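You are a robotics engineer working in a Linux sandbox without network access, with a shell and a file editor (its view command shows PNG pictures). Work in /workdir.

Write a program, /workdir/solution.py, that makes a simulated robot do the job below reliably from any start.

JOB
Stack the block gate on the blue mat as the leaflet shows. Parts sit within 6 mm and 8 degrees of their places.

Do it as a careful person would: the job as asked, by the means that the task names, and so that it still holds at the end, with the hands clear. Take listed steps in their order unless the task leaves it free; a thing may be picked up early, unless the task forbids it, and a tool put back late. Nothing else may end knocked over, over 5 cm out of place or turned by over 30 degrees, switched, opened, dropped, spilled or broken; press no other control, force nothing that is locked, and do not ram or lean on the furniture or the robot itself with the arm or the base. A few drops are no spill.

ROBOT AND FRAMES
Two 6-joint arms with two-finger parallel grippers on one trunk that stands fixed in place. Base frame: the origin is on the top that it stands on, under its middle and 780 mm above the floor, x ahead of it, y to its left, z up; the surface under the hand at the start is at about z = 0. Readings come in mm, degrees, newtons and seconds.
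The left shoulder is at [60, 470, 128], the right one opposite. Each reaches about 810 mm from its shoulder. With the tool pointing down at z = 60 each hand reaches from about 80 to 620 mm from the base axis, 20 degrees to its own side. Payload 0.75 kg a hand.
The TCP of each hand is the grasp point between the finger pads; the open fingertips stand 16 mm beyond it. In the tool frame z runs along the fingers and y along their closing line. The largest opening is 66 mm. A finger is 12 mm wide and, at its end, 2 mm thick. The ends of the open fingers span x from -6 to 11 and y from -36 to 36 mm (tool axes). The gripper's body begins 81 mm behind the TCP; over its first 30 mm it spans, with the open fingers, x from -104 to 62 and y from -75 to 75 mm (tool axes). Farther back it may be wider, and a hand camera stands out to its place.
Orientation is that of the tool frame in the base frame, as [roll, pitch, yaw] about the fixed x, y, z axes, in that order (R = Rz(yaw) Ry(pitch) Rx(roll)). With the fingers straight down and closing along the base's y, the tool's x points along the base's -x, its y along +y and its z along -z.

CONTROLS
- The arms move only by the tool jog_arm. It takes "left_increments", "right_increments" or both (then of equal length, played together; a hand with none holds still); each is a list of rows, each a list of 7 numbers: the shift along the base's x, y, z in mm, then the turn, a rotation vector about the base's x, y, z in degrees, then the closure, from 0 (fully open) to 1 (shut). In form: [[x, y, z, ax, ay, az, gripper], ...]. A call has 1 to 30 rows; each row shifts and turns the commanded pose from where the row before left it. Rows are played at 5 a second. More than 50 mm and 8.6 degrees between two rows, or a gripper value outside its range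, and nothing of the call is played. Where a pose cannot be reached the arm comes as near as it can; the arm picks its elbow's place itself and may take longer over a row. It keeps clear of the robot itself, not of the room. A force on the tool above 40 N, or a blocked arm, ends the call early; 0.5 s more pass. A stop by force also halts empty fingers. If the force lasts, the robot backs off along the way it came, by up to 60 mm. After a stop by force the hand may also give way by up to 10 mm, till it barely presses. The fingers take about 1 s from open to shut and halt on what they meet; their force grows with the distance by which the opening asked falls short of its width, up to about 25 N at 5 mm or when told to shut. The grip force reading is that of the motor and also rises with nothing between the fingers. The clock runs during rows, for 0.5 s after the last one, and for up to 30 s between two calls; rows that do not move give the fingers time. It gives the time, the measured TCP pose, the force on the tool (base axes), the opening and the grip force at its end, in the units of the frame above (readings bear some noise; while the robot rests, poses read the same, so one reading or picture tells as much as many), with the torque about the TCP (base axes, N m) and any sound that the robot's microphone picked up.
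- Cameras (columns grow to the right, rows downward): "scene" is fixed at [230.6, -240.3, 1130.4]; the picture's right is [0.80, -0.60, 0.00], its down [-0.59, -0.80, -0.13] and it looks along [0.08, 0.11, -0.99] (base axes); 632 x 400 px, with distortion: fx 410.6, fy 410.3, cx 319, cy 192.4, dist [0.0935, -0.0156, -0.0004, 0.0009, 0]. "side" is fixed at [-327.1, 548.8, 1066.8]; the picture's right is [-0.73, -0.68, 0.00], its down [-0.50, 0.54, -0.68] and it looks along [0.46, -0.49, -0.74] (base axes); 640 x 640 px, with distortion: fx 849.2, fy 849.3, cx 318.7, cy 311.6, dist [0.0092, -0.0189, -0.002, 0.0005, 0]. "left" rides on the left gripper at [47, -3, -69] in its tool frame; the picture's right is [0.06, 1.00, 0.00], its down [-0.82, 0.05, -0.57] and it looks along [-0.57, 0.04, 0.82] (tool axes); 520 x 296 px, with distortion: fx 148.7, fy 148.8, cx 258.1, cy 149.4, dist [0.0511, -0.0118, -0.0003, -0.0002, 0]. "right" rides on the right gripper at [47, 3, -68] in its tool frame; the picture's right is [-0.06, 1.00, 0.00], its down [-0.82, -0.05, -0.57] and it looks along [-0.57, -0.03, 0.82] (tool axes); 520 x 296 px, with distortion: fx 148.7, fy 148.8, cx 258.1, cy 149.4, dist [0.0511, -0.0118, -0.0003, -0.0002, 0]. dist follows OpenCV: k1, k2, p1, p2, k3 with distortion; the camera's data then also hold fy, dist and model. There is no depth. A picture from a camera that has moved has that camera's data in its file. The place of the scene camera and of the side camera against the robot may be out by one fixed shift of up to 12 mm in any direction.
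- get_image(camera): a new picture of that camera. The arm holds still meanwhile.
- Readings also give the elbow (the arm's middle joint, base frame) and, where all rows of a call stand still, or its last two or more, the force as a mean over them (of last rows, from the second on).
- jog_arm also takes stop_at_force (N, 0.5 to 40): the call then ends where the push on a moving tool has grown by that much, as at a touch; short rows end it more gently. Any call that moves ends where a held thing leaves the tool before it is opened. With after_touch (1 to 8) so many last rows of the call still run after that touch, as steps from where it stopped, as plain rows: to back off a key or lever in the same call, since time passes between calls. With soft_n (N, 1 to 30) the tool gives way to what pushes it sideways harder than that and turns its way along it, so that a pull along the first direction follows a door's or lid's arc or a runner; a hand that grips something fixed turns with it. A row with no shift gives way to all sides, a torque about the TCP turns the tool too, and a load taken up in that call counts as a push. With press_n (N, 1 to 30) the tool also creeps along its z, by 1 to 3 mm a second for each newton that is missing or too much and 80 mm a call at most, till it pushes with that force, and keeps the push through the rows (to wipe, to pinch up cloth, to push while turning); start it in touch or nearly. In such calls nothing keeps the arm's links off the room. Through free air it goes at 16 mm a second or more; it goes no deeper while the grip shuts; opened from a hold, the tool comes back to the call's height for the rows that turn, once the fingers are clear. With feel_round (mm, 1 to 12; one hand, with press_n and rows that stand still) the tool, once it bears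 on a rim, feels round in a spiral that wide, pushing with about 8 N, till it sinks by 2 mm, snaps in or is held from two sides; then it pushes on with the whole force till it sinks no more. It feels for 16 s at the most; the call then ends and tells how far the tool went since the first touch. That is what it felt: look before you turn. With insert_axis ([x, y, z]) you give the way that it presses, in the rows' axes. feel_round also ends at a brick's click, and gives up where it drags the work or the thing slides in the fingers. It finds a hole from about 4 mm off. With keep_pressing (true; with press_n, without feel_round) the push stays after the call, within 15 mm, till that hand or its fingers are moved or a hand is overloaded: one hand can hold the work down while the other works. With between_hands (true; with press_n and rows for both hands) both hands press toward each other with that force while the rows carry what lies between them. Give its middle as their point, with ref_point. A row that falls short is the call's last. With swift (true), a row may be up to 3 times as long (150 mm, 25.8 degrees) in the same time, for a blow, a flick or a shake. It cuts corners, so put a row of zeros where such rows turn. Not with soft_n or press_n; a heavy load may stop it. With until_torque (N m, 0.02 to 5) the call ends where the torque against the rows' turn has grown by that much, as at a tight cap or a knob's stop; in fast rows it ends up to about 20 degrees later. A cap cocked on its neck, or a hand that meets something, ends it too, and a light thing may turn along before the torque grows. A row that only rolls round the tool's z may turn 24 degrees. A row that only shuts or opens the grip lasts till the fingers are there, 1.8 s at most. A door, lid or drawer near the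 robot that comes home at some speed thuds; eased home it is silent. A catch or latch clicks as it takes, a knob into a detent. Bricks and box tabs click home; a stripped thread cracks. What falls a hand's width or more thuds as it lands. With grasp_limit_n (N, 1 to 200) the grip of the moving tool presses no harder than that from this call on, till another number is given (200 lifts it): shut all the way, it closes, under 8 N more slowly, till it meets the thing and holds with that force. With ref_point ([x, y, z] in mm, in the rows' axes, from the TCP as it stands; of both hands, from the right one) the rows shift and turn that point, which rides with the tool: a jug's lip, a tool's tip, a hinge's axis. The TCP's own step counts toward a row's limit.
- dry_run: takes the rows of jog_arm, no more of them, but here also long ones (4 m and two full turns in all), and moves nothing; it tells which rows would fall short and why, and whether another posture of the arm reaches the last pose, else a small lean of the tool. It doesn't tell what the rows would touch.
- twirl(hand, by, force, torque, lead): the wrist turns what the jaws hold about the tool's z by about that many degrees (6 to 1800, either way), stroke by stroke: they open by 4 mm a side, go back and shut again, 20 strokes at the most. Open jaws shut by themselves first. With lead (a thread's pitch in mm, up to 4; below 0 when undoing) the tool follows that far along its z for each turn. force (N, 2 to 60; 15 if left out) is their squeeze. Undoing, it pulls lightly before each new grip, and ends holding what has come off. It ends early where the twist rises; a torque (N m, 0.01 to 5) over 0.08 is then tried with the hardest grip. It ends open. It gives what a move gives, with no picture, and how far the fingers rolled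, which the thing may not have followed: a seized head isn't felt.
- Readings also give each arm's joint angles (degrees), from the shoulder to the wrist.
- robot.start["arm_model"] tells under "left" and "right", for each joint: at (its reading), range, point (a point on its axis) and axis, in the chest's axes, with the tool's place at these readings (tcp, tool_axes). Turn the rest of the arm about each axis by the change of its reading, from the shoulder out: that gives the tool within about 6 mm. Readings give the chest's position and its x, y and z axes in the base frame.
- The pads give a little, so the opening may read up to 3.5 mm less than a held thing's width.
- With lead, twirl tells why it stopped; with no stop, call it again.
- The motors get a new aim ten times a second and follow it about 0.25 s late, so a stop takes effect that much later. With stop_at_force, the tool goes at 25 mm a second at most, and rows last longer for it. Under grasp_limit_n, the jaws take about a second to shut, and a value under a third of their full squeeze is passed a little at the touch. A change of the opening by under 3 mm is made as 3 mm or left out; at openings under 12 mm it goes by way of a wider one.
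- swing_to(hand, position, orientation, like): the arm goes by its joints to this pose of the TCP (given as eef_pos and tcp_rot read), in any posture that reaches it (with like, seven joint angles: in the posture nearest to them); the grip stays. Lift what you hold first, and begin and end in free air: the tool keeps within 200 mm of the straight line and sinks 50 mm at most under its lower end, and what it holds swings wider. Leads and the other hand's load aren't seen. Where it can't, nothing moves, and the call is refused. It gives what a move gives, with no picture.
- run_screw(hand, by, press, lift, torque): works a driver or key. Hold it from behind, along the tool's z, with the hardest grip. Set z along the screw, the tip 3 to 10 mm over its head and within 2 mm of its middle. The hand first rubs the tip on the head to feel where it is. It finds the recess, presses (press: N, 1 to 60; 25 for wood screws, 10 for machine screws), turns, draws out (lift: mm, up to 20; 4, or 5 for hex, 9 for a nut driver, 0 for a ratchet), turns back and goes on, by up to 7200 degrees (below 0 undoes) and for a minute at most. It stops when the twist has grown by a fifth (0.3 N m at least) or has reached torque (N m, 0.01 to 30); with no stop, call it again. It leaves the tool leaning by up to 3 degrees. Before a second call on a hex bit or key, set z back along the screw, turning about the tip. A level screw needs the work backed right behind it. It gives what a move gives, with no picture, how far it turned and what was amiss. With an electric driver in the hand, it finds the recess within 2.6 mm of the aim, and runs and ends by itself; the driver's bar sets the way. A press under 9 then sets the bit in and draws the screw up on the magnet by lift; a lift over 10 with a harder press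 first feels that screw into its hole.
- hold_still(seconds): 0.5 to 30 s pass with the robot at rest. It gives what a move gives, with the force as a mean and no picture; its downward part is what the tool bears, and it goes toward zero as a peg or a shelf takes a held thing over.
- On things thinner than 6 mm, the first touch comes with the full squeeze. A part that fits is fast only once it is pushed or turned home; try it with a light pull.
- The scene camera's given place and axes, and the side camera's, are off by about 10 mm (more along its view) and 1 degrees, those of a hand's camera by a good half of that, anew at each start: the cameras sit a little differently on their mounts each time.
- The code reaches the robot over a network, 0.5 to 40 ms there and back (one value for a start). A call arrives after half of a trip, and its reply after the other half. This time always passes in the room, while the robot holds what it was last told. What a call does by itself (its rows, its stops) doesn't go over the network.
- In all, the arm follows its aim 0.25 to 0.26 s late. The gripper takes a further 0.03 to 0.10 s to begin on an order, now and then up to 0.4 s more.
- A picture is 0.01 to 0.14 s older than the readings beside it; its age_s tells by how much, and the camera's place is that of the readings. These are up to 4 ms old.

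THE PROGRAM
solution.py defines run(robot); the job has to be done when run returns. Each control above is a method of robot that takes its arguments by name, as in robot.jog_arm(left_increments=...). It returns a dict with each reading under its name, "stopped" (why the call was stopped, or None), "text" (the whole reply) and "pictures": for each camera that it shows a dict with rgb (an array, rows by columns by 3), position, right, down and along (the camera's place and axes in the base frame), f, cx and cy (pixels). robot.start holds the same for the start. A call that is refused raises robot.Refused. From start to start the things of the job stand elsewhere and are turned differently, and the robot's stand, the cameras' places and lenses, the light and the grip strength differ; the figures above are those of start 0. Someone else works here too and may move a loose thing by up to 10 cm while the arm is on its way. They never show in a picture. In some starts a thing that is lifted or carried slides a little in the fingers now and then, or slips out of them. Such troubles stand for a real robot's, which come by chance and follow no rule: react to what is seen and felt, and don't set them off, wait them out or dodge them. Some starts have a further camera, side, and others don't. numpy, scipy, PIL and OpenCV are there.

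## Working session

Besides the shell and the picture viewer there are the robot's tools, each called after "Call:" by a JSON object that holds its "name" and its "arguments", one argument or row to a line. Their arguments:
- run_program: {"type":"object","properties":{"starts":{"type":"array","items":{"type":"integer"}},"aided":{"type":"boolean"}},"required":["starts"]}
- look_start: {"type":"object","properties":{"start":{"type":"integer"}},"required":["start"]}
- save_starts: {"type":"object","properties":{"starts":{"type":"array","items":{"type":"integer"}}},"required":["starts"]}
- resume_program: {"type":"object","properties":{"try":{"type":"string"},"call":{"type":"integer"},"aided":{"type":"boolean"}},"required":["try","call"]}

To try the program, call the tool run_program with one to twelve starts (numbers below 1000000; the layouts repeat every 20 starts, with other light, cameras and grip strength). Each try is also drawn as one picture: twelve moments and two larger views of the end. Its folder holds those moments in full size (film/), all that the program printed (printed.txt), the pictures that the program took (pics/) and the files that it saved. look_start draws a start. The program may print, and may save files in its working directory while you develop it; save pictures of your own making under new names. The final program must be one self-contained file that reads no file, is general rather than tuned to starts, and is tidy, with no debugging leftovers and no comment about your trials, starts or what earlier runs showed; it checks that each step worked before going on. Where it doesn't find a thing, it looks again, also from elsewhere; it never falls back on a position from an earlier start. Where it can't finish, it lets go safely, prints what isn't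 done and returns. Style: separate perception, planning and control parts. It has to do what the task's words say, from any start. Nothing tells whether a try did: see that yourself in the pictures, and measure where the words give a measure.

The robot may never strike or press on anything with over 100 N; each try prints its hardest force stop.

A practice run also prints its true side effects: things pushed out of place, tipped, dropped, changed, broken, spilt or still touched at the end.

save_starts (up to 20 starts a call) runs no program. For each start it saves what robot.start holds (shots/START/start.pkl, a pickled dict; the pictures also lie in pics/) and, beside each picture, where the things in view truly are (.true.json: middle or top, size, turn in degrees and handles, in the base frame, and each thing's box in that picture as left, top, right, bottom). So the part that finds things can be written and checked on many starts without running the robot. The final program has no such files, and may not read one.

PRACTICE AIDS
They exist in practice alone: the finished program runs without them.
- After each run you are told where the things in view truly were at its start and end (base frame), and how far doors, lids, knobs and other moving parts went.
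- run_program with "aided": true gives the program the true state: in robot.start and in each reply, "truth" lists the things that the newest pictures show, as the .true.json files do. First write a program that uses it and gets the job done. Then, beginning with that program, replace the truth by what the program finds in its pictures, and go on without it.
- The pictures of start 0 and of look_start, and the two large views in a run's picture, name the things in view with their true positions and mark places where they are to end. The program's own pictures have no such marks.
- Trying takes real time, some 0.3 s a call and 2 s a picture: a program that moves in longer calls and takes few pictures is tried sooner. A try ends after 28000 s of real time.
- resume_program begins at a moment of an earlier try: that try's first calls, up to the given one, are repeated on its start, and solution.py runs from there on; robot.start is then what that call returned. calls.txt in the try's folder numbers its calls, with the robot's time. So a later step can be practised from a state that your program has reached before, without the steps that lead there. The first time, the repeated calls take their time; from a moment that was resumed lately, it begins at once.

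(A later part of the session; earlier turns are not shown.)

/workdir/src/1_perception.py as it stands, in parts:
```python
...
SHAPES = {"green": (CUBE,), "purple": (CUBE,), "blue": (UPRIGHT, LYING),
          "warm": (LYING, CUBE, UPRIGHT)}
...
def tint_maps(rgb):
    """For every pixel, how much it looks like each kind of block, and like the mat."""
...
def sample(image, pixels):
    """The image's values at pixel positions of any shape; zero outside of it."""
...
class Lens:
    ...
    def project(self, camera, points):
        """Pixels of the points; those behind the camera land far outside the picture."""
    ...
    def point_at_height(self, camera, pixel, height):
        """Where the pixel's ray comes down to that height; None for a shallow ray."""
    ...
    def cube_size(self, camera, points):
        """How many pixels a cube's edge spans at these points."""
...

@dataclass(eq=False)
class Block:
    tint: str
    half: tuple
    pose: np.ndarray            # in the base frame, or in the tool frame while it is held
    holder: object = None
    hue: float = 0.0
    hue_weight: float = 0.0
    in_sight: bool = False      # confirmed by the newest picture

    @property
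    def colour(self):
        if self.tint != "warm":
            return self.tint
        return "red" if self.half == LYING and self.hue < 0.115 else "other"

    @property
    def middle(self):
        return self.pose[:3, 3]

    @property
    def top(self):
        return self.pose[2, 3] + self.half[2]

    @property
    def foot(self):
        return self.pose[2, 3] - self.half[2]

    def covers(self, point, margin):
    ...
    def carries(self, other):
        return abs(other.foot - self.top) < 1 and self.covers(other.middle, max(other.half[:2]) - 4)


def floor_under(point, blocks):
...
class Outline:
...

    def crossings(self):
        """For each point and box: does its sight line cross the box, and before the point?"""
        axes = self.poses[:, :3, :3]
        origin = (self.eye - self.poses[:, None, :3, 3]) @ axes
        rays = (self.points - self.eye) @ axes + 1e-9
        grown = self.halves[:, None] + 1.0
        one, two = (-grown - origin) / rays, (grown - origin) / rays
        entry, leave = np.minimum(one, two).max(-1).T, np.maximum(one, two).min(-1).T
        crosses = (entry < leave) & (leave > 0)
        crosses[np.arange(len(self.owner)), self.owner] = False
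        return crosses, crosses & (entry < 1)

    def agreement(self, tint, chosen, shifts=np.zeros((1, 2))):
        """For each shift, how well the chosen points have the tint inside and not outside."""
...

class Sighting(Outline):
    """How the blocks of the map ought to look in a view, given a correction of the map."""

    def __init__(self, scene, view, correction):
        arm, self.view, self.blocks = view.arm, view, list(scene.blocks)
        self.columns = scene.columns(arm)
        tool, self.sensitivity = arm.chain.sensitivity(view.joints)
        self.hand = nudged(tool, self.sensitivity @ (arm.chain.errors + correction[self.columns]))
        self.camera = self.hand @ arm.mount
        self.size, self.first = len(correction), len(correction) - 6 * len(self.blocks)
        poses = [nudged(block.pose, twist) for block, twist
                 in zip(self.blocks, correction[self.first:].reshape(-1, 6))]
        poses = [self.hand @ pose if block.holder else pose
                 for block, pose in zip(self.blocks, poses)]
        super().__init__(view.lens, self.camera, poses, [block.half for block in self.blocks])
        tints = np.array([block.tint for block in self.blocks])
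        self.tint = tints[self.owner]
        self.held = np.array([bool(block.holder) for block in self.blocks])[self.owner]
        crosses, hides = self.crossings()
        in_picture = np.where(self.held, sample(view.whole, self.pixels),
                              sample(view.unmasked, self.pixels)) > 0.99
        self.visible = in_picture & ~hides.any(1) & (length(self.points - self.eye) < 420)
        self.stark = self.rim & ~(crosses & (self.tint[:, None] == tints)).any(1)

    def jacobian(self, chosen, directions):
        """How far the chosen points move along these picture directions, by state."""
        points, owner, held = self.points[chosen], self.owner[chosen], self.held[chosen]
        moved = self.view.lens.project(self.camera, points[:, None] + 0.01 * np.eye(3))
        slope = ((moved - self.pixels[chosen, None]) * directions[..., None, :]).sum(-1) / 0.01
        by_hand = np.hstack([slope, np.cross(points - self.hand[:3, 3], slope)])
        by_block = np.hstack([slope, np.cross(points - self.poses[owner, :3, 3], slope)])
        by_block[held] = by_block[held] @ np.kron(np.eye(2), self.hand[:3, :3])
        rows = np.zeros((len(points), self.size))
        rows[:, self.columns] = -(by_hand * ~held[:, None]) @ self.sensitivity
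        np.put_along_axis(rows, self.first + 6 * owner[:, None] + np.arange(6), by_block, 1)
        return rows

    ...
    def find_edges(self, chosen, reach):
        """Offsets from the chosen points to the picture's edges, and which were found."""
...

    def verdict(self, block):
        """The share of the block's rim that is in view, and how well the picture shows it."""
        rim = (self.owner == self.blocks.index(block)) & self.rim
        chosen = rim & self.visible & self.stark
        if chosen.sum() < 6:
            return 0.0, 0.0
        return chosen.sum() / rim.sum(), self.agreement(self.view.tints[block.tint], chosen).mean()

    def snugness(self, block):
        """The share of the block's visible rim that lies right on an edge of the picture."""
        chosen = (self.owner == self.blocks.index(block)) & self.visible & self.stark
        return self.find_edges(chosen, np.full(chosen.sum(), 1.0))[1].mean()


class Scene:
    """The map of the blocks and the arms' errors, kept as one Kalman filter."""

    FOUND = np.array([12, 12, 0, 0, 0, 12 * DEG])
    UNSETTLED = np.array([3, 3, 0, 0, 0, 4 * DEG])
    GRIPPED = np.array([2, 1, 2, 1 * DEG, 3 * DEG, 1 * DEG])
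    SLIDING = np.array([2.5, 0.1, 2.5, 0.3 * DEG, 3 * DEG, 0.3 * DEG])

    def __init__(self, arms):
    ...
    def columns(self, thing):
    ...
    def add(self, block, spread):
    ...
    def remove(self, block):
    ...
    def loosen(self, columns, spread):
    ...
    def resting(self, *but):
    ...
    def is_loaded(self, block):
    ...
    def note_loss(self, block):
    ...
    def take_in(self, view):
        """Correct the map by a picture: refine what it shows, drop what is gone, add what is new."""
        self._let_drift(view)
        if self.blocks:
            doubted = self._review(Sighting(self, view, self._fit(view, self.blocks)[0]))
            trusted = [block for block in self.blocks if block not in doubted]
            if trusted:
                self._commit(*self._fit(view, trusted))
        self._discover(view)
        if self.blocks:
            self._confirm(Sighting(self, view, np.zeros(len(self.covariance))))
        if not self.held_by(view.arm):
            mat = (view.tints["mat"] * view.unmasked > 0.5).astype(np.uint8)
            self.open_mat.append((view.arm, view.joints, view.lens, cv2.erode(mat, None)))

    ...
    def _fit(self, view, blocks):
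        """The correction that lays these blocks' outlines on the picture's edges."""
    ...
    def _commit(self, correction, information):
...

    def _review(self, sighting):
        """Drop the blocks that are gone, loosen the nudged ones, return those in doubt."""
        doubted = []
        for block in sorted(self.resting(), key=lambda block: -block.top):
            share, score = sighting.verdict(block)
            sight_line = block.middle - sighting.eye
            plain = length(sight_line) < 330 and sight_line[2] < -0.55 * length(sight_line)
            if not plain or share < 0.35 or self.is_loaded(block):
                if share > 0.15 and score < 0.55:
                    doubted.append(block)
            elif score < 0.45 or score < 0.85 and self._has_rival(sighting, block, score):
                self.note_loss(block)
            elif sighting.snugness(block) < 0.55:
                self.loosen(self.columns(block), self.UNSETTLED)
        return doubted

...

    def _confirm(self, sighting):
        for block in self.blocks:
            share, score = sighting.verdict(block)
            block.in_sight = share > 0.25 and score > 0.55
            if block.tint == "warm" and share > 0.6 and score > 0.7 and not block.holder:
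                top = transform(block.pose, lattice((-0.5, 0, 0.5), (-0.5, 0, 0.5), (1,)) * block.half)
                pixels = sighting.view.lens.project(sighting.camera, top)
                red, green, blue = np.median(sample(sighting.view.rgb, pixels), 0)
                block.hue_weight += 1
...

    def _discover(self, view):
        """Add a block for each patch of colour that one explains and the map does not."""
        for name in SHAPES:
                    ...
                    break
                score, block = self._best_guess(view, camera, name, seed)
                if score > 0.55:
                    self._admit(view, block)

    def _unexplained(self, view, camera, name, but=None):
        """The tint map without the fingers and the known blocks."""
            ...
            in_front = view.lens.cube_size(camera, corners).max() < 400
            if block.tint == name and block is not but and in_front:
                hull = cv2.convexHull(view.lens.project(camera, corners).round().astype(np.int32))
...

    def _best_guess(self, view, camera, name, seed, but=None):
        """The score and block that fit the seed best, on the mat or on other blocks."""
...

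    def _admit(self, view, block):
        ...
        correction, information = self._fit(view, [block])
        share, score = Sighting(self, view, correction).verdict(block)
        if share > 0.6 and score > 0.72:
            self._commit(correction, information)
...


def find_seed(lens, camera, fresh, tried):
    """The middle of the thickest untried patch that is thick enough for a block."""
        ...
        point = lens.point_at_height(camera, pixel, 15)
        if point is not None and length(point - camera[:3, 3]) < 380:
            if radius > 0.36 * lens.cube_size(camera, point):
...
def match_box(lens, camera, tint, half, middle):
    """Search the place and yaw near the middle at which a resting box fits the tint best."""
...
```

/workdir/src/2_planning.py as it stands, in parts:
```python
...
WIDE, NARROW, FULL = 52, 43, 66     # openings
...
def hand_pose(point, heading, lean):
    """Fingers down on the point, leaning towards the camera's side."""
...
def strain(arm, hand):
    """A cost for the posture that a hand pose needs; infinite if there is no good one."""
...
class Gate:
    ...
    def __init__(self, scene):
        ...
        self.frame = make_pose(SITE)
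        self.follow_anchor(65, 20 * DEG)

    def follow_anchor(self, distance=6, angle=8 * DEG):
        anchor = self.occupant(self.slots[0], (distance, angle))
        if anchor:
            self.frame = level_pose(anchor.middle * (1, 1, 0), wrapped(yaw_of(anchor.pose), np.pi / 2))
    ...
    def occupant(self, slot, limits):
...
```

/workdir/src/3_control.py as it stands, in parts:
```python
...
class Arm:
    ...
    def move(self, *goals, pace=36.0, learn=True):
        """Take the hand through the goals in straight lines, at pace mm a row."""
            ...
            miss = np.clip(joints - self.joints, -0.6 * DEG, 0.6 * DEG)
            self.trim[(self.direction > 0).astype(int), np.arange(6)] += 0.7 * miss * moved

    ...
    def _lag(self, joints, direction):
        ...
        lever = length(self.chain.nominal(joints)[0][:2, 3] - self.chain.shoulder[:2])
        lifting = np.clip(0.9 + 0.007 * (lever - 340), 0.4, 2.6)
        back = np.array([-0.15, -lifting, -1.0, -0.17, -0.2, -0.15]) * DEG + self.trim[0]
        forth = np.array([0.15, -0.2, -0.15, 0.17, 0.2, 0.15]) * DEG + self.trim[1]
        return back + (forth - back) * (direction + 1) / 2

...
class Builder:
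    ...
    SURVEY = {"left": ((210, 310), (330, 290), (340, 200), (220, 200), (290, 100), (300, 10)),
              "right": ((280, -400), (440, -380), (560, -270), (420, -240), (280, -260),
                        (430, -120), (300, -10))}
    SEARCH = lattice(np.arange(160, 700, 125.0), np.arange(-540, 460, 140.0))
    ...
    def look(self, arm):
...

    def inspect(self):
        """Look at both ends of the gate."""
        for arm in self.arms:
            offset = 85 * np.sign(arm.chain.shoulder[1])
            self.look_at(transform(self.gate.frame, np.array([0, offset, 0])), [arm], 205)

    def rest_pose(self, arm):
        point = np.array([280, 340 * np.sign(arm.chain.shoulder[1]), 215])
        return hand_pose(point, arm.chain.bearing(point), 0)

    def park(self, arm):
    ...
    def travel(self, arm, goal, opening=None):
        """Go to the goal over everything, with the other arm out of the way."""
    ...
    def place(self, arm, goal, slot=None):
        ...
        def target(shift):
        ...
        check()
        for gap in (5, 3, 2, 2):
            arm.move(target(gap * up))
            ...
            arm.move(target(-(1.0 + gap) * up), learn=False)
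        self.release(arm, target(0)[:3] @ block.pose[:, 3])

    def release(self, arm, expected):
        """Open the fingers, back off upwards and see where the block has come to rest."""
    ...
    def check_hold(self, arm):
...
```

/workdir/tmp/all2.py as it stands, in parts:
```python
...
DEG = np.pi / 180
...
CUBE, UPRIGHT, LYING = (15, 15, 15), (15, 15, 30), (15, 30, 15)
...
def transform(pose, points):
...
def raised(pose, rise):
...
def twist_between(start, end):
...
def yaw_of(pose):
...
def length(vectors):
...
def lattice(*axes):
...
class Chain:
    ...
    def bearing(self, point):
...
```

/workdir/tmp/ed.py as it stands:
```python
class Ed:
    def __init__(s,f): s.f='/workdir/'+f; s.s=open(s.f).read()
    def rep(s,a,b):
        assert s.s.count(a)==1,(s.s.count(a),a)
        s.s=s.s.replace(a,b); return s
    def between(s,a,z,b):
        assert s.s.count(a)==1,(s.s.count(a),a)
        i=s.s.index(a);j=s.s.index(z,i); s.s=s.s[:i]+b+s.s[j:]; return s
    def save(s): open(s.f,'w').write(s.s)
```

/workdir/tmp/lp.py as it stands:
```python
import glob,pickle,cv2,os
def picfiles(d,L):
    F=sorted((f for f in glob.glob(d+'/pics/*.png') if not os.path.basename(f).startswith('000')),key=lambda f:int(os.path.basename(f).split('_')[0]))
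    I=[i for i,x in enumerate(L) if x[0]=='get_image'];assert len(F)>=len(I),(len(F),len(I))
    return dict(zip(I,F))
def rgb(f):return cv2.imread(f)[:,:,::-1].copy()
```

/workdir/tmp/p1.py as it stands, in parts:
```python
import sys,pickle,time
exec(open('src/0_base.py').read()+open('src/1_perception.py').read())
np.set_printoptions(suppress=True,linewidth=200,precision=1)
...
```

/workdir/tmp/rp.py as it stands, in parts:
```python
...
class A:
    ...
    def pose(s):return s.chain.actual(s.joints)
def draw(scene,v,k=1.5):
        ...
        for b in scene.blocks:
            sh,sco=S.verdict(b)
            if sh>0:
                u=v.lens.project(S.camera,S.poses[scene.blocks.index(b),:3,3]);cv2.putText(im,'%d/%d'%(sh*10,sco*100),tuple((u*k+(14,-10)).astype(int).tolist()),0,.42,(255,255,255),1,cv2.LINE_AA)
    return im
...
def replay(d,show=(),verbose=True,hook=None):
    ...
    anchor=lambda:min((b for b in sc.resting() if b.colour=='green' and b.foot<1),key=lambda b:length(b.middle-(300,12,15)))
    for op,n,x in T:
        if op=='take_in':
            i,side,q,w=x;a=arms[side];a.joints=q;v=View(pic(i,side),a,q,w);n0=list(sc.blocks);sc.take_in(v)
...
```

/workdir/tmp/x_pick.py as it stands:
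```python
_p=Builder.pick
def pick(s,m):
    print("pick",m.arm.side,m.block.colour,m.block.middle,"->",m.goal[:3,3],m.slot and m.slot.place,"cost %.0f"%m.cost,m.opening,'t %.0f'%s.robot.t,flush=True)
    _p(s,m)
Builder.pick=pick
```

View /workdir/tmp/a.png

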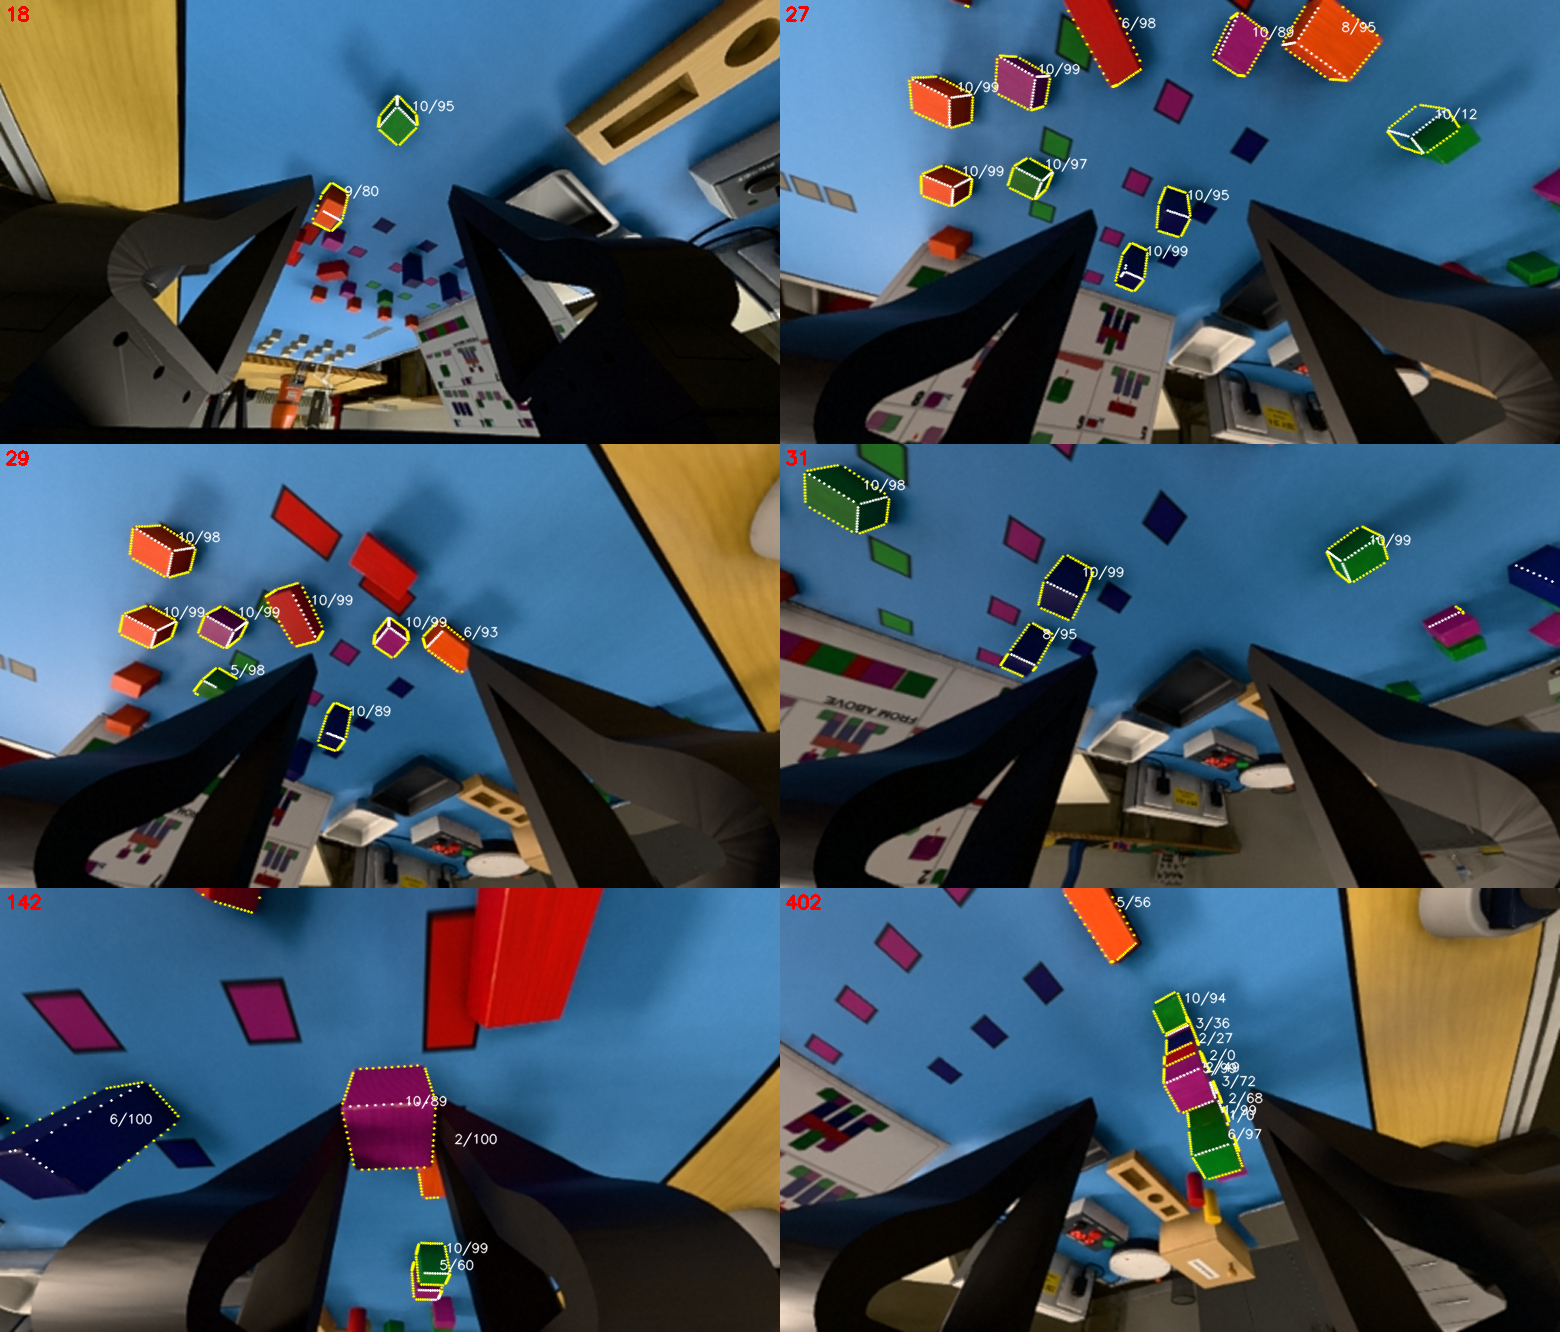

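```bash
cd /workdir; export OMP_NUM_THREADS=1 OPENBLAS_NUM_THREADS=1; python3 - <<'E'
import sys;sys.path.insert(0,'tmp')
from ed import Ed
e=Ed('src/1_perception.py')
e.rep('''        return self.pose[2, 3] + self.half[2]
''','''        return round(self.pose[2, 3] + self.half[2])
''').rep('''        return self.pose[2, 3] - self.half[2]
''','''        return round(self.pose[2, 3] - self.half[2])
''').rep("return abs(other.foot - self.top) < 1 and self.covers","return other.foot == self.top and self.covers")
e.rep('''    def crossings(self):''','''    def crossings(self, points):''').rep("rays = (self.points - self.eye) @ axes + 1e-9","rays = (points - self.eye) @ axes + 1e-9")
e.between('''        crosses, hides = self.crossings()''','''    def jacobian(self, chosen''','''        self.visible, crosses = self._sight_lines(self.points)
        self.stark = self.rim & ~(crosses & (self.tint[:, None] == tints)).any(1)
        self.cores = 0.65 * self.points + 0.35 * self.poses[self.owner, :3, 3]
        self.exposed = self.rim & self._sight_lines(self.cores)[0]

    def _sight_lines(self, points):
        """Which of these points the picture can show, and which boxes lie on their lines."""
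        pixels = self.view.lens.project(self.camera, points)
        crosses, hides = self.crossings(points)
        in_picture = np.where(self.held, sample(self.view.whole, pixels),
                              sample(self.view.unmasked, pixels)) > 0.99
        return in_picture & ~hides.any(1) & (length(points - self.eye) < 420), crosses

''')
e.between('''    def verdict(self, block):''','''class Scene:''','''    def verdict(self, block):
        own = self.owner == self.blocks.index(block)
        inner = own & self.exposed
        outer = inner & self.visible & self.stark
        if outer.sum() < 6:
            return Verdict()
        tint = self.view.tints[block.tint]
        return Verdict(share=outer.sum() / (own & self.rim).sum(),
                       fill=sample(tint, self.view.lens.project(self.camera, self.cores[inner])).mean(),
                       match=self.agreement(tint, outer).mean(),
                       snug=self.find_edges(outer, np.ones(outer.sum()))[1].mean())

    def is_plain(self, block):
        return is_plain(self.eye, self.poses[self.blocks.index(block), :3, 3])


''')
e.rep('''class Sighting(Outline):''','''@dataclass
class Verdict:
    """How well a picture bears out a block; all from 0 to 1."""
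    share: float = 0            # of the rim, in view
    fill: float = 0             # of the inside, in the block's tint
    match: float = 0            # of the rim, where that tint ends
    snug: float = 0             # of the rim, right on an edge of the picture

    @property
    def merit(self):
        return (self.fill + self.match + self.snug) / 3


def is_plain(eye, point):
    """Is a block at this point near and steep enough below the camera to be judged?"""
    distance = length(point - eye)
    return distance < 335 and eye[2] - point[2] > 0.55 * distance


class Sighting(Outline):''')
e.between('''        if self.blocks:
            doubted = self._review(''','''        self._discover(view)
''','''        if self.blocks:
            self._update(view)
''')
e.between('''    def _review(self, sighting):''','''    def _confirm(self, sighting):''','''    def _update(self, view):
        """Fit the blocks that look as expected together, then each of the others alone."""
        sighting = Sighting(self, view, self._fit(view, self.blocks)[0])
        verdicts = {block: sighting.verdict(block) for block in self.resting()}
        doubted = [block for block, verdict in verdicts.items() if verdict.share > 0.15 and (
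            verdict.merit < 0.6 or verdict.merit < 0.82 and not self.is_loaded(block))]
        trusted = [block for block in self.blocks if block not in doubted]
        if trusted:
            self._commit(*self._fit(view, trusted))
        for block in sorted(doubted, key=lambda block: -block.top):
            if verdicts[block].share > 0.35 and sighting.is_plain(block) and not self.is_loaded(block):
                self._review(view, block)

    def _review(self, view, block):
        """Follow a doubted block if it was shifted, and drop it if it is gone or another shape."""
        sighting = Sighting(self, view, np.zeros(len(self.covariance)))
        verdict, kept = sighting.verdict(block), self.covariance
        for spread, gain in ((0 * self.FOUND, -0.05), (self.FOUND, 0.1)):
            self.covariance = kept.copy()
            self.loosen(self.columns(block), spread)
            correction, information = self._fit(view, [block])
            refit = Sighting(self, view, correction).verdict(block)
            if refit.share > 0.35 and refit.merit > max(0.82, verdict.merit + gain):
                self._commit(correction, information)
                return
        self.covariance = kept
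        if verdict.share > 0.35 and (verdict.fill < 0.65 or self._has_rival(sighting, block, verdict)):
            self.note_loss(block)

    def _has_rival(self, sighting, block, verdict):
        """Does another shape or place explain the block's pixels clearly better?"""
        seed = sighting.view.lens.project(sighting.camera, block.middle)
        match, rival = self._best_guess(sighting.view, sighting.camera, block.tint, seed, block)
        return match > max(0.7, verdict.match + 0.1) and (
            rival.half != block.half or length(rival.middle - block.middle) > 6)

''')
e.rep('''            share, score = sighting.verdict(block)
            block.in_sight = share > 0.25 and score > 0.55
            if block.tint == "warm" and share > 0.6 and score > 0.7 and not block.holder:''','''            verdict = sighting.verdict(block)
            block.in_sight = verdict.share > 0.25 and verdict.merit > 0.65
            if block.tint == "warm" and verdict.share > 0.6 and verdict.merit > 0.75 and not block.holder:''')
e.rep('''                if score > 0.55:
                    self._admit''','''                if score > 0.5:
                    self._admit''')
e.rep('''        share, score = Sighting(self, view, correction).verdict(block)
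        if share > 0.6 and score > 0.72:''','''        verdict = Sighting(self, view, correction).verdict(block)
        if verdict.share > 0.6 and verdict.fill > 0.85 and verdict.merit > 0.8:''')
e.rep("if point is not None and length(point - camera[:3, 3]) < 380:","if point is not None and is_plain(camera[:3, 3], point):")
e.save()
r=Ed('tmp/rp.py').rep("sh,sco=S.verdict(b)","V=S.verdict(b);sh=V.share").rep("'%d/%d'%(sh*10,sco*100)","'%d/%d/%d/%d'%(sh*10,V.fill*100,V.match*100,V.snug*100)")
r.rep("    for op,n,x in T:\n","""    R=[k for k,x in enumerate(T) if x[0]=='take_in' and x[2][1]=='right'];R=[k for k in R if T[k][1]==T[R[0]][1]]
    if R and T[R[0]][2][0]<T[R[-1]][2][0]:
        T=[x for k,x in enumerate(T) if not R[0]<=k<=R[-1]];T0=pickle.load(open(d+'/log.pkl','rb'))[2];p=T0[:R[0]];T=p+[T0[k] for k in R[::-1]]+T[len(p):]
    for op,n,x in T:
""").save()
E
cat > tmp/st.py <<'E'
# verdict statistics: true blocks vs false
import sys;sys.argv=sys.argv[:1]+sys.argv[1:]
from rp import *
R=[]
def hook(i,sc,v,L):
    S=Sighting(sc,v,np.zeros(len(sc.covariance)))
    for b in sc.blocks:
        V=S.verdict(b)
        if V.share>.35 and (b.holder or S.is_plain(b)):R.append((b.tint,'held' if b.holder else 'loaded' if sc.is_loaded(b) else 'free',V.fill,V.match,V.snug,V.merit,i,d[5:],b.middle.round().tolist()))
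for d in sys.argv[1:]:replay(d,hook=hook)
for t in SHAPES:
    for k in('free','loaded','held'):
        X=np.array([r[2:6] for r in R if r[:2]==(t,k)])
        if len(X):print(t,k,len(X),*[np.percentile(X[:,j]*100,[0,2,10,50]).round().astype(int) for j in range(4)])
for r in sorted(R,key=lambda r:r[5])[:14]:print(r[:2],np.round(r[2:6],2).tolist(),r[6:])
E
python3 tmp/st.py runs/007_*
```

```text
runs/007_start0 10:-b[347,230,15] 202:-o[298,-269,15] 307:-o[433,235,15]
   L dx [ 0.3 -0.1  0.7  0.2  0.   0.4] dy [ 0.   0.5 -0.2  0.1  0.5  0.1] dz [-0.5 -0.1 -0.5 -0.5 -0.6 -0.2] yaw [-0. -0. -0. -0. -0.  0.]
   R dx [ 0.7  0.6 -0.3 -0.   0.6  0.1 -0.4] dy [1.1 0.9 0.9 0.7 0.6 1.  1.2] dz [ 0.1  0.8 -0.4 -0.2 -0.2  0.2  0.2] yaw [-0.  0. -0. -0. -0.  0.  0.]
runs/007_start1 31:-o[428,-157,15]
   L dx [-0.3 -0.5  0.5 -0.3 -0.8  0.4] dy [-0.4 -1.1 -1.  -0.2 -0.4 -0.6] dz [-0.2 -0.5  0.2 -0.1 -0.4  0.5] yaw [-0. -0. -0. -0. -0. -0.]
   R dx [ 0.7  0.8  0.4  0.4 -0.4 -0.2  0.5] dy [ 0.1  0.1 -0.4 -0.2  0.   0.3  0.2] dz [-0.3  0.2 -1.1 -0.3  0.3  0.1 -0.3] yaw [-0.  0.  0. -0. -0. -0. -0.]
runs/007_start12 25:-b[573,-126,15]
   L dx [-0.2 -0.5 -0.4 -0.6  0.3  1.2  0.6] dy [ 0.6 -0.2 -0.3  0.2  0.1  0.9  1.2] dz [-0.6 -1.1 -0.6 -0.  -0.2 -0.8 -0.2] yaw [-0. -0. -0.  0. -0. -1. -0.]
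   R dx [-0.2 -0.9 -0.8 -0.4 -0.6 -0.9  0.6] dy [1.8 2.1 0.8 0.9 0.9 1.  1.4] dz [-1.2 -0.2 -0.9  0.  -0.5 -0.6 -0.4] yaw [-0. -0.  0.  0.  0. -0.  0.]
runs/007_start6 142:-r[278,-273,15] 160:+r[280,-273,15]
   L dx [23.6  0.7  0.9  1.   0.8  1.2  0.8] dy [-212.9    0.4    0.1   -0.5    0.6    0.2    0.5] dz [-0.2 -0.8  0.4 -0.2 -0.2 -0.7  1.1] yaw [-4.  1.  0.  0.  1.  1. -0.]
   R dx [-0.1 -0.3  0.6 -0.3  0.2  0.7 -0.4] dy [1.2 0.7 0.9 0.4 0.8 0.7 1.2] dz [-0.8 -0.4  0.9  1.   0.3 -0.2  0.3] yaw [1. 1. 1. 0. 0. 1. 0.]
green free 412 [ 87  97 100 100] [57 82 90 99] [ 57  88  96 100] [71 91 95 99]
green held 72 [100 100 100 100] [69 75 79 88] [71 74 75 80] [82 83 85 89]
purple free 279 [ 79  94  99 100] [ 71  80  90 100] [ 68  74  87 100] [79 85 94 99]
purple loaded 1 [100 100 100 100] [100 100 100 100] [100 100 100 100] [100 100 100 100]
purple held 64 [ 68 100 100 100] [59 76 83 89] [72 75 78 84] [68 86 87 91]
blue free 137 [ 67  88  96 100] [58 68 77 96] [ 54  72  83 100] [68 76 86 98]
blue loaded 3 [ 97  97  97 100] [83 84 85 93] [65 66 69 88] [82 82 84 94]
blue held 48 [ 82  83  96 100] [67 70 86 96] [73 75 80 88] [77 77 88 95]
warm free 220 [ 66  98 100 100] [25 46 77 99] [18 40 70 95] [37 61 85 97]
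warm loaded 5 [100 100 100 100] [100 100 100 100] [100 100 100 100] [100 100 100 100]
warm held 32 [100 100 100 100] [70 78 85 88] [68 78 84 88] [80 85 90 92]
('warm', 'free') [0.66, 0.25, 0.18, 0.37] (200, '007_start0', [298.0, -269.0, 15.0])
('warm', 'free') [0.96, 0.32, 0.23, 0.51] (122, '007_start0', [432.0, 235.0, 15.0])
('warm', 'free') [0.99, 0.41, 0.38, 0.6] (120, '007_start0', [432.0, 235.0, 15.0])
('warm', 'free') [0.95, 0.38, 0.47, 0.6] (181, '007_start0', [298.0, -269.0, 15.0])
('warm', 'free') [0.96, 0.53, 0.31, 0.6] (85, '007_start0', [432.0, 235.0, 15.0])
('warm', 'free') [1.0, 0.45, 0.46, 0.64] (65, '007_start6', [278.0, -273.0, 15.0])
('warm', 'free') [1.0, 0.49, 0.5, 0.66] (162, '007_start6', [280.0, -273.0, 15.0])
('blue', 'free') [0.92, 0.58, 0.54, 0.68] (111, '007_start12', [341.0, 207.0, 30.0])
('warm', 'free') [1.0, 0.56, 0.49, 0.68] (164, '007_start6', [280.0, -273.0, 15.0])
('purple', 'held') [0.68, 0.59, 0.78, 0.68] (364, '007_start6', [5.0, -0.0, 10.0])
('green', 'free') [1.0, 0.57, 0.57, 0.71] (56, '007_start0', [471.0, -358.0, 15.0])
('warm', 'free') [1.0, 0.66, 0.49, 0.71] (272, '007_start6', [279.0, -274.0, 15.0])
('warm', 'free') [1.0, 0.54, 0.61, 0.72] (136, '007_start6', [278.0, -273.0, 15.0])
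('warm', 'free') [1.0, 0.72, 0.43, 0.72] (181, '007_start0', [295.0, -382.0, 15.0])
```

```bash
cd /workdir; export OMP_NUM_THREADS=1 OPENBLAS_NUM_THREADS=1; python3 - <<'E'
import sys;sys.path.insert(0,'tmp')
from ed import Ed
e=Ed('src/1_perception.py')
e.between('''        if verdict.share > 0.35 and (verdict.fill < 0.65 or''','''    def _confirm(self, sighting):''','''        if verdict.share > 0.35 and verdict.fill < 0.7:
            self.note_loss(block)
        elif verdict.share > 0.35:
            self._try_rival(sighting, block, max(0.8, verdict.merit + 0.1))

    def _try_rival(self, sighting, block, least_merit):
        """Replace the block if another shape or place explains its pixels that well."""
        view, kept = sighting.view, (list(self.blocks), self.covariance)
        self.remove(block)
        seed = view.lens.project(sighting.camera, block.middle)
        if not self._admit(view, sighting.camera, block.tint, seed, least_merit):
            self.blocks, self.covariance = kept

''')
e.rep('''                score, block = self._best_guess(view, camera, name, seed)
                if score > 0.5:
                    self._admit(view, block)
''','''                self._admit(view, camera, name, seed, 0.8)
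''')
e.rep("def _unexplained(self, view, camera, name, but=None):","def _unexplained(self, view, camera, name):").rep("if block.tint == name and block is not but and in_front:","if block.tint == name and in_front:")
e.between('''    def _best_guess(self''','''def find_seed(''','''    def _best_guess(self, view, camera, name, seed):
        """The block that fits the seed best, on the mat or on other blocks; or None."""
        tint, others = self._unexplained(view, camera, name), self.resting()
        best = 0.5, None
        for half, floor in itertools.product(SHAPES[name], {0, *(block.top for block in others)}):
            start = view.lens.point_at_height(camera, seed, floor + half[2])
            if start is None or floor and not any(
                    block.top == floor and block.covers(start, 25) for block in others):
                continue
            score, pose = match_box(view.lens, camera, tint, half, start)
            score += 0.03 * (half == UPRIGHT)
            if score > best[0] and floor_under(pose[:3, 3], others) == floor:
                best = score, Block(name, half, pose)
        return best[1]

    def _admit(self, view, camera, name, seed, least_merit):
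        """Add the block that fits the seed best if the picture bears it out; tell if so."""
        block = self._best_guess(view, camera, name, seed)
        if not block:
            return False
        self.add(block, self.FOUND)
        correction, information = self._fit(view, [block])
        verdict = Sighting(self, view, correction).verdict(block)
        if verdict.share > 0.6 and verdict.fill > 0.85 and verdict.merit > least_merit:
            self._commit(correction, information)
            return True
        self.remove(block)
        return False


''')
e.save()
c=Ed('src/3_control.py')
c.between('''        lifting = np.clip(''','''        return back + (forth''','''        back = np.array([-0.15, min(-0.4, 0.14 - 0.0043 * lever), -0.82, -0.05, -0.22, -0.11])
        forth = np.array([0.12, 0.18 - 0.001 * lever, -0.05, 0.1, 0.13, 0.09])
        back, forth = np.array([back, forth]) * DEG + self.trim
''').rep("+= 0.7 * miss * moved","+= 0.15 * miss * moved")
c.rep('''              "right": ((280, -400), (440, -380), (560, -270), (420, -240), (280, -260),
                        (430, -120), (300, -10))}''','''              "right": ((300, -10), (430, -120), (420, -240), (560, -270), (440, -380),
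                        (280, -400), (280, -260))}''')
c.between('''    def inspect(self):''','''    def rest_pose''','''    def inspect(self):
        """Look at the gate's face with each hand."""
        for arm in self.arms:
            point = transform(self.gate.frame, np.array([-55, 45 * np.sign(arm.chain.shoulder[1]), 235]))
            hand = hand_pose(point, yaw_of(self.gate.frame) + arm.chain.bearing(point) / 3, 25 * DEG)
            if strain(arm, hand) < np.inf:
                self.travel(arm, hand, FULL)
                self.look(arm)

''')
c.between('''        for gap in (5, 3, 2, 2):''','''        self.release(arm, target(0)''','''        for allowed in (1.0, 1.2, 1.4, 1.8, 2.4, np.inf):
            self.touch_down(arm, target(0))
            miss = twist_between(arm.pose() @ block.pose, target(0) @ block.pose)
            if max(length(miss[:2]), abs(miss[5]) / DEG) < allowed:
                break
''').rep('''    def release(self, arm, expected):''','''    def touch_down(self, arm, hand):
        """Line up just above the pose, and sink until the held block rests."""
        for gap in (5, 4):
            arm.move(raised(hand, gap))
            if length((arm.pose() - hand)[:2, 3]) < 1.2:
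                break
        self.check_hold(arm)
        arm.move(raised(hand, -1), learn=False)
        gap = (arm.pose() - hand)[2, 3]
        if gap > 1:
            arm.move(raised(hand, -1 - gap), learn=False)

    def release(self, arm, expected):''')
c.save()
p=Ed('src/2_planning.py')
p.rep('''        self.follow_anchor(65, 20 * DEG)

    def follow_anchor(self, distance=6, angle=8 * DEG):
        anchor = self.occupant(self.slots[0], (distance, angle))
''','''        self.follow_anchor()

    def follow_anchor(self):
        """Before anything is built, the first cube may stand anywhere near the site."""
        anchor = self.occupant(self.slots[0], (6, 8 * DEG) if self.begun else (65, 20 * DEG))
''').save()
E
python3 tmp/st.py runs/007_* | grep -v '^  '; X="$(cat tmp/x_pick.py)" python3 tmp/fake.py "" 3 | tail -5
```

```text
runs/007_start0 10:-b[347,230,15] 200:-o[298,-269,15] 307:-o[433,235,15]
runs/007_start1 31:-o[428,-157,15]
runs/007_start12 25:-b[573,-126,15]
runs/007_start6 228:-b[307,70,60] 250:-g[311,102,15] 317:+g[311,102,15] 337:-p[307,70,15]
green free 413 [ 33  97 100 100] [27 82 89 99] [ 37  86  96 100] [32 90 95 99]
green loaded 3 [57 57 57 58] [54 54 56 63] [56 56 57 62] [56 56 57 61]
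green held 72 [100 100 100 100] [69 75 79 88] [71 74 75 80] [82 83 85 89]
purple free 280 [  0  94  99 100] [  1  77  90 100] [ 0 74 86 98] [ 0 84 93 99]
purple loaded 1 [100 100 100 100] [100 100 100 100] [100 100 100 100] [100 100 100 100]
purple held 64 [ 68 100 100 100] [59 76 83 89] [72 75 78 84] [68 86 87 91]
blue free 136 [ 82  88  96 100] [58 66 77 96] [ 54  66  82 100] [69 77 86 98]
blue loaded 3 [ 97  97  97 100] [84 84 85 93] [62 63 67 88] [81 81 83 94]
blue held 48 [ 82  83  96 100] [67 70 83 96] [73 75 78 87] [77 77 88 94]
warm free 220 [ 95  99 100 100] [32 53 77 99] [23 41 72 95] [51 65 85 97]
warm loaded 5 [100 100 100 100] [100 100 100 100] [100 100 100 100] [100 100 100 100]
warm held 32 [100 100 100 100] [70 78 85 88] [68 78 84 88] [80 85 90 92]
('purple', 'free') [0.0, 0.01, 0.0, 0.0] (228, '007_start6', [307.0, 70.0, 15.0])
('green', 'free') [0.33, 0.27, 0.37, 0.32] (228, '007_start6', [301.0, 24.0, 15.0])
('warm', 'free') [0.96, 0.32, 0.23, 0.51] (122, '007_start0', [432.0, 235.0, 15.0])
('green', 'loaded') [0.58, 0.54, 0.56, 0.56] (337, '007_start6', [301.0, 24.0, 15.0])
('warm', 'free') [0.99, 0.41, 0.38, 0.6] (120, '007_start0', [432.0, 235.0, 15.0])
('warm', 'free') [0.95, 0.38, 0.47, 0.6] (181, '007_start0', [298.0, -269.0, 15.0])
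('warm', 'free') [0.96, 0.53, 0.31, 0.6] (85, '007_start0', [432.0, 235.0, 15.0])
('green', 'loaded') [0.57, 0.63, 0.62, 0.61] (339, '007_start6', [301.0, 24.0, 15.0])
('warm', 'free') [1.0, 0.45, 0.46, 0.64] (65, '007_start6', [278.0, -273.0, 15.0])
('green', 'loaded') [0.59, 0.67, 0.68, 0.64] (343, '007_start6', [301.0, 24.0, 15.0])
('purple', 'held') [0.68, 0.59, 0.78, 0.68] (364, '007_start6', [5.0, -0.0, 10.0])
('warm', 'free') [1.0, 0.64, 0.41, 0.68] (164, '007_start6', [278.0, -273.0, 15.0])
('blue', 'free') [0.91, 0.58, 0.56, 0.69] (111, '007_start12', [341.0, 207.0, 30.0])
('green', 'free') [1.0, 0.57, 0.57, 0.71] (56, '007_start0', [471.0, -358.0, 15.0])
pick left purple [201.3 322.2  15. ] -> [283.9  62.9 135. ] [  0.  46. 135.] cost 21 52 t 253
pick right purple [ 434.9 -326.1   15. ] -> [267.1 -27.6 135. ] [  0. -46. 135.] cost 22 52 t 274
pick left green [276.5 313.7  15. ] -> [275.5  17.7 165. ] [  0.   0. 165.] cost 33 52 t 297
The gate is stacked.
3 sim 331 calls 295 pics 106 wall 32 [0.  0.4 0.7 1.  1.9 0.1 0.7 0.8 0.8 1.2 0.3 0.6 0.2 0.3] []
```

```bash
cd /workdir; export OMP_NUM_THREADS=1 OPENBLAS_NUM_THREADS=1; S='(223,228,250,337)' python3 tmp/rp.py runs/007_start6 | head -1
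```

```text
runs/007_start6 228:-b[307,70,60] 250:-g[311,102,15] 317:+g[311,102,15] 337:-p[307,70,15]
```

View /workdir/tmp/a.png

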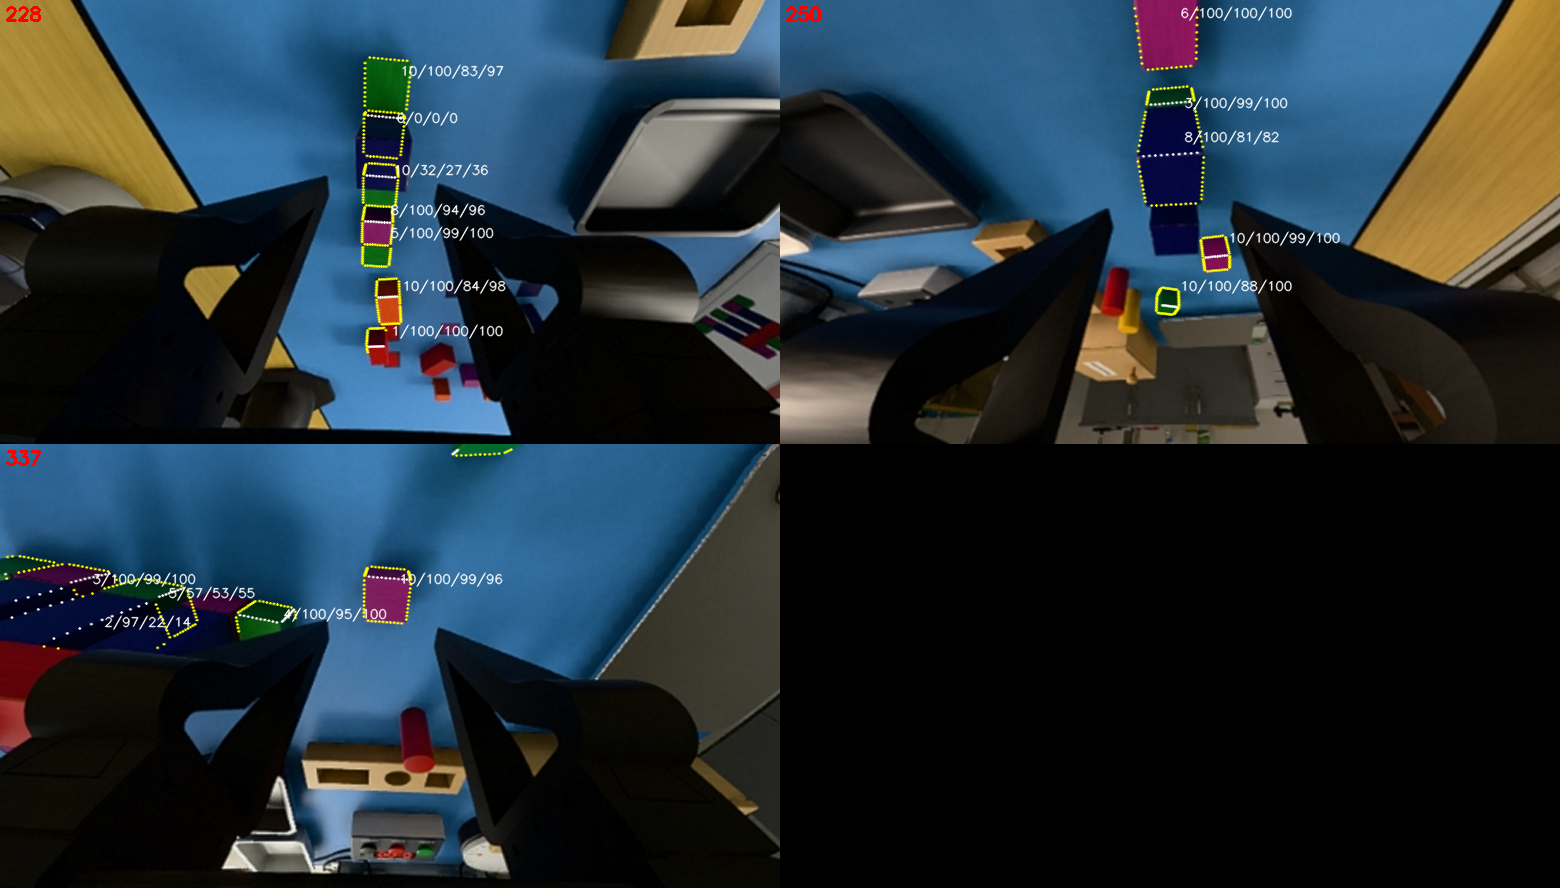

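```bash
cd /workdir; export OMP_NUM_THREADS=1 OPENBLAS_NUM_THREADS=1; sed -i 's/verdict.fill < 0.7:/verdict.fill < 0.4:/' src/1_perception.py; cat > tmp/px.py <<'E'
from rp import *
P={k:[] for k in list(SHAPES)+['mat']}
def hook(i,sc,v,L):
    S=Sighting(sc,v,np.zeros(len(sc.covariance)));lab=np.full(v.whole.shape,-1,np.int32)
    order=sorted(range(len(sc.blocks)),key=lambda k:-length(S.poses[k,:3,3]-S.eye))
    for k in order:
        b=sc.blocks[k];c=transform(S.poses[k],lattice((-1,1),(-1,1),(-1,1))*b.half)
        if v.lens.cube_size(S.camera,c).max()>400:continue
        m=np.zeros(lab.shape,np.uint8);cv2.fillConvexPoly(m,cv2.convexHull(v.lens.project(S.camera,c).round().astype(np.int32)),1)
        lab[cv2.dilate(m,np.ones((5,5),np.uint8))>0]=-2
        V=S.verdict(b)
        if V.share>.5 and V.merit>.55 and (b.holder or S.is_plain(b)):lab[cv2.erode(m,np.ones((5,5),np.uint8))>0]=k
    sm=cv2.GaussianBlur(v.rgb,(0,0),.5);ok=v.unmasked>0
    for k,b in enumerate(sc.blocks):
        x=sm[(lab==k)&ok]
        if len(x):P[b.tint].append(x[np.random.randint(len(x),size=150)])
    g=lattice(np.arange(230,400,3.),np.arange(-110,140,3.),(0,));u=v.lens.project(S.camera,g).round().astype(int);u=u[(u>3).all(1)&(u<(515,280)).all(1)]
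    u=u[(lab[u[:,1],u[:,0]]==-1)&ok[u[:,1],u[:,0]]]
    if len(u)>500:x=sm[u[:,1],u[:,0]];P['mat'].append(x[np.random.randint(len(x),size=600)])
for d in sys.argv[1:]:replay(d,hook=hook,verbose=False)
P={k:np.vstack(v) for k,v in P.items()};pickle.dump(P,open('tmp/px.pkl','wb'))
E
cat > tmp/px2.py <<'E'
from rp import *
P=pickle.load(open('tmp/px.pkl','rb'))
for k,x in P.items():
    T=tint_maps(x[:,None].repeat(1,1)) if 0 else None
def plot(f,g,r1,r2,lab):
    im=np.zeros((450,700,3),np.float32)
    for k,ch in(('blue',2),('mat',1)):
        x=P[k];H=np.histogram2d(g(x),f(x),(450//3,700//3),(r2,r1))[0];im[:,:699,ch]=np.log1p(H[::-1].repeat(3,0).repeat(3,1))*60
    im=im.clip(0,255).astype(np.uint8);cv2.putText(im,lab+str((r1,r2)),(5,15),0,.5,(255,255,255))
    for t in range(1,10):im[45*t]|=40;im[:,70*t]|=40
    return im
n=lambda x:x/(x.max(1)[:,None]+10)
cv2.imwrite('tmp/a.png',np.hstack([plot(lambda x:x.max(1),lambda x:n(x)[:,2]-n(x)[:,1],(0,250),(-.2,.8),'bright, b-g'),plot(lambda x:n(x)[:,1]-n(x)[:,0],lambda x:n(x)[:,2]-n(x)[:,1],(-.3,.7),(-.2,.8),'g-r, b-g')]))
E
python3 tmp/px.py runs/007_*; python3 tmp/px2.py; python3 -c "
import sys,pickle;sys.path.insert(0,'tmp');import lp
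d='runs/007_start6';L=pickle.load(open(d+'/log.pkl','rb'))[0];im=lp.rgb(lp.picfiles(d,L)[228]);print(im[76:126:5,256].tolist(),im[80:120:8,232].tolist())"
```

```text
[[0, 4, 0], [3, 18, 33], [2, 16, 37], [3, 14, 40], [10, 12, 60], [12, 14, 64], [15, 17, 67], [16, 17, 66], [16, 16, 66], [14, 16, 65]] [[19, 64, 100], [27, 76, 116], [36, 90, 133], [30, 82, 122], [26, 77, 119]]
```

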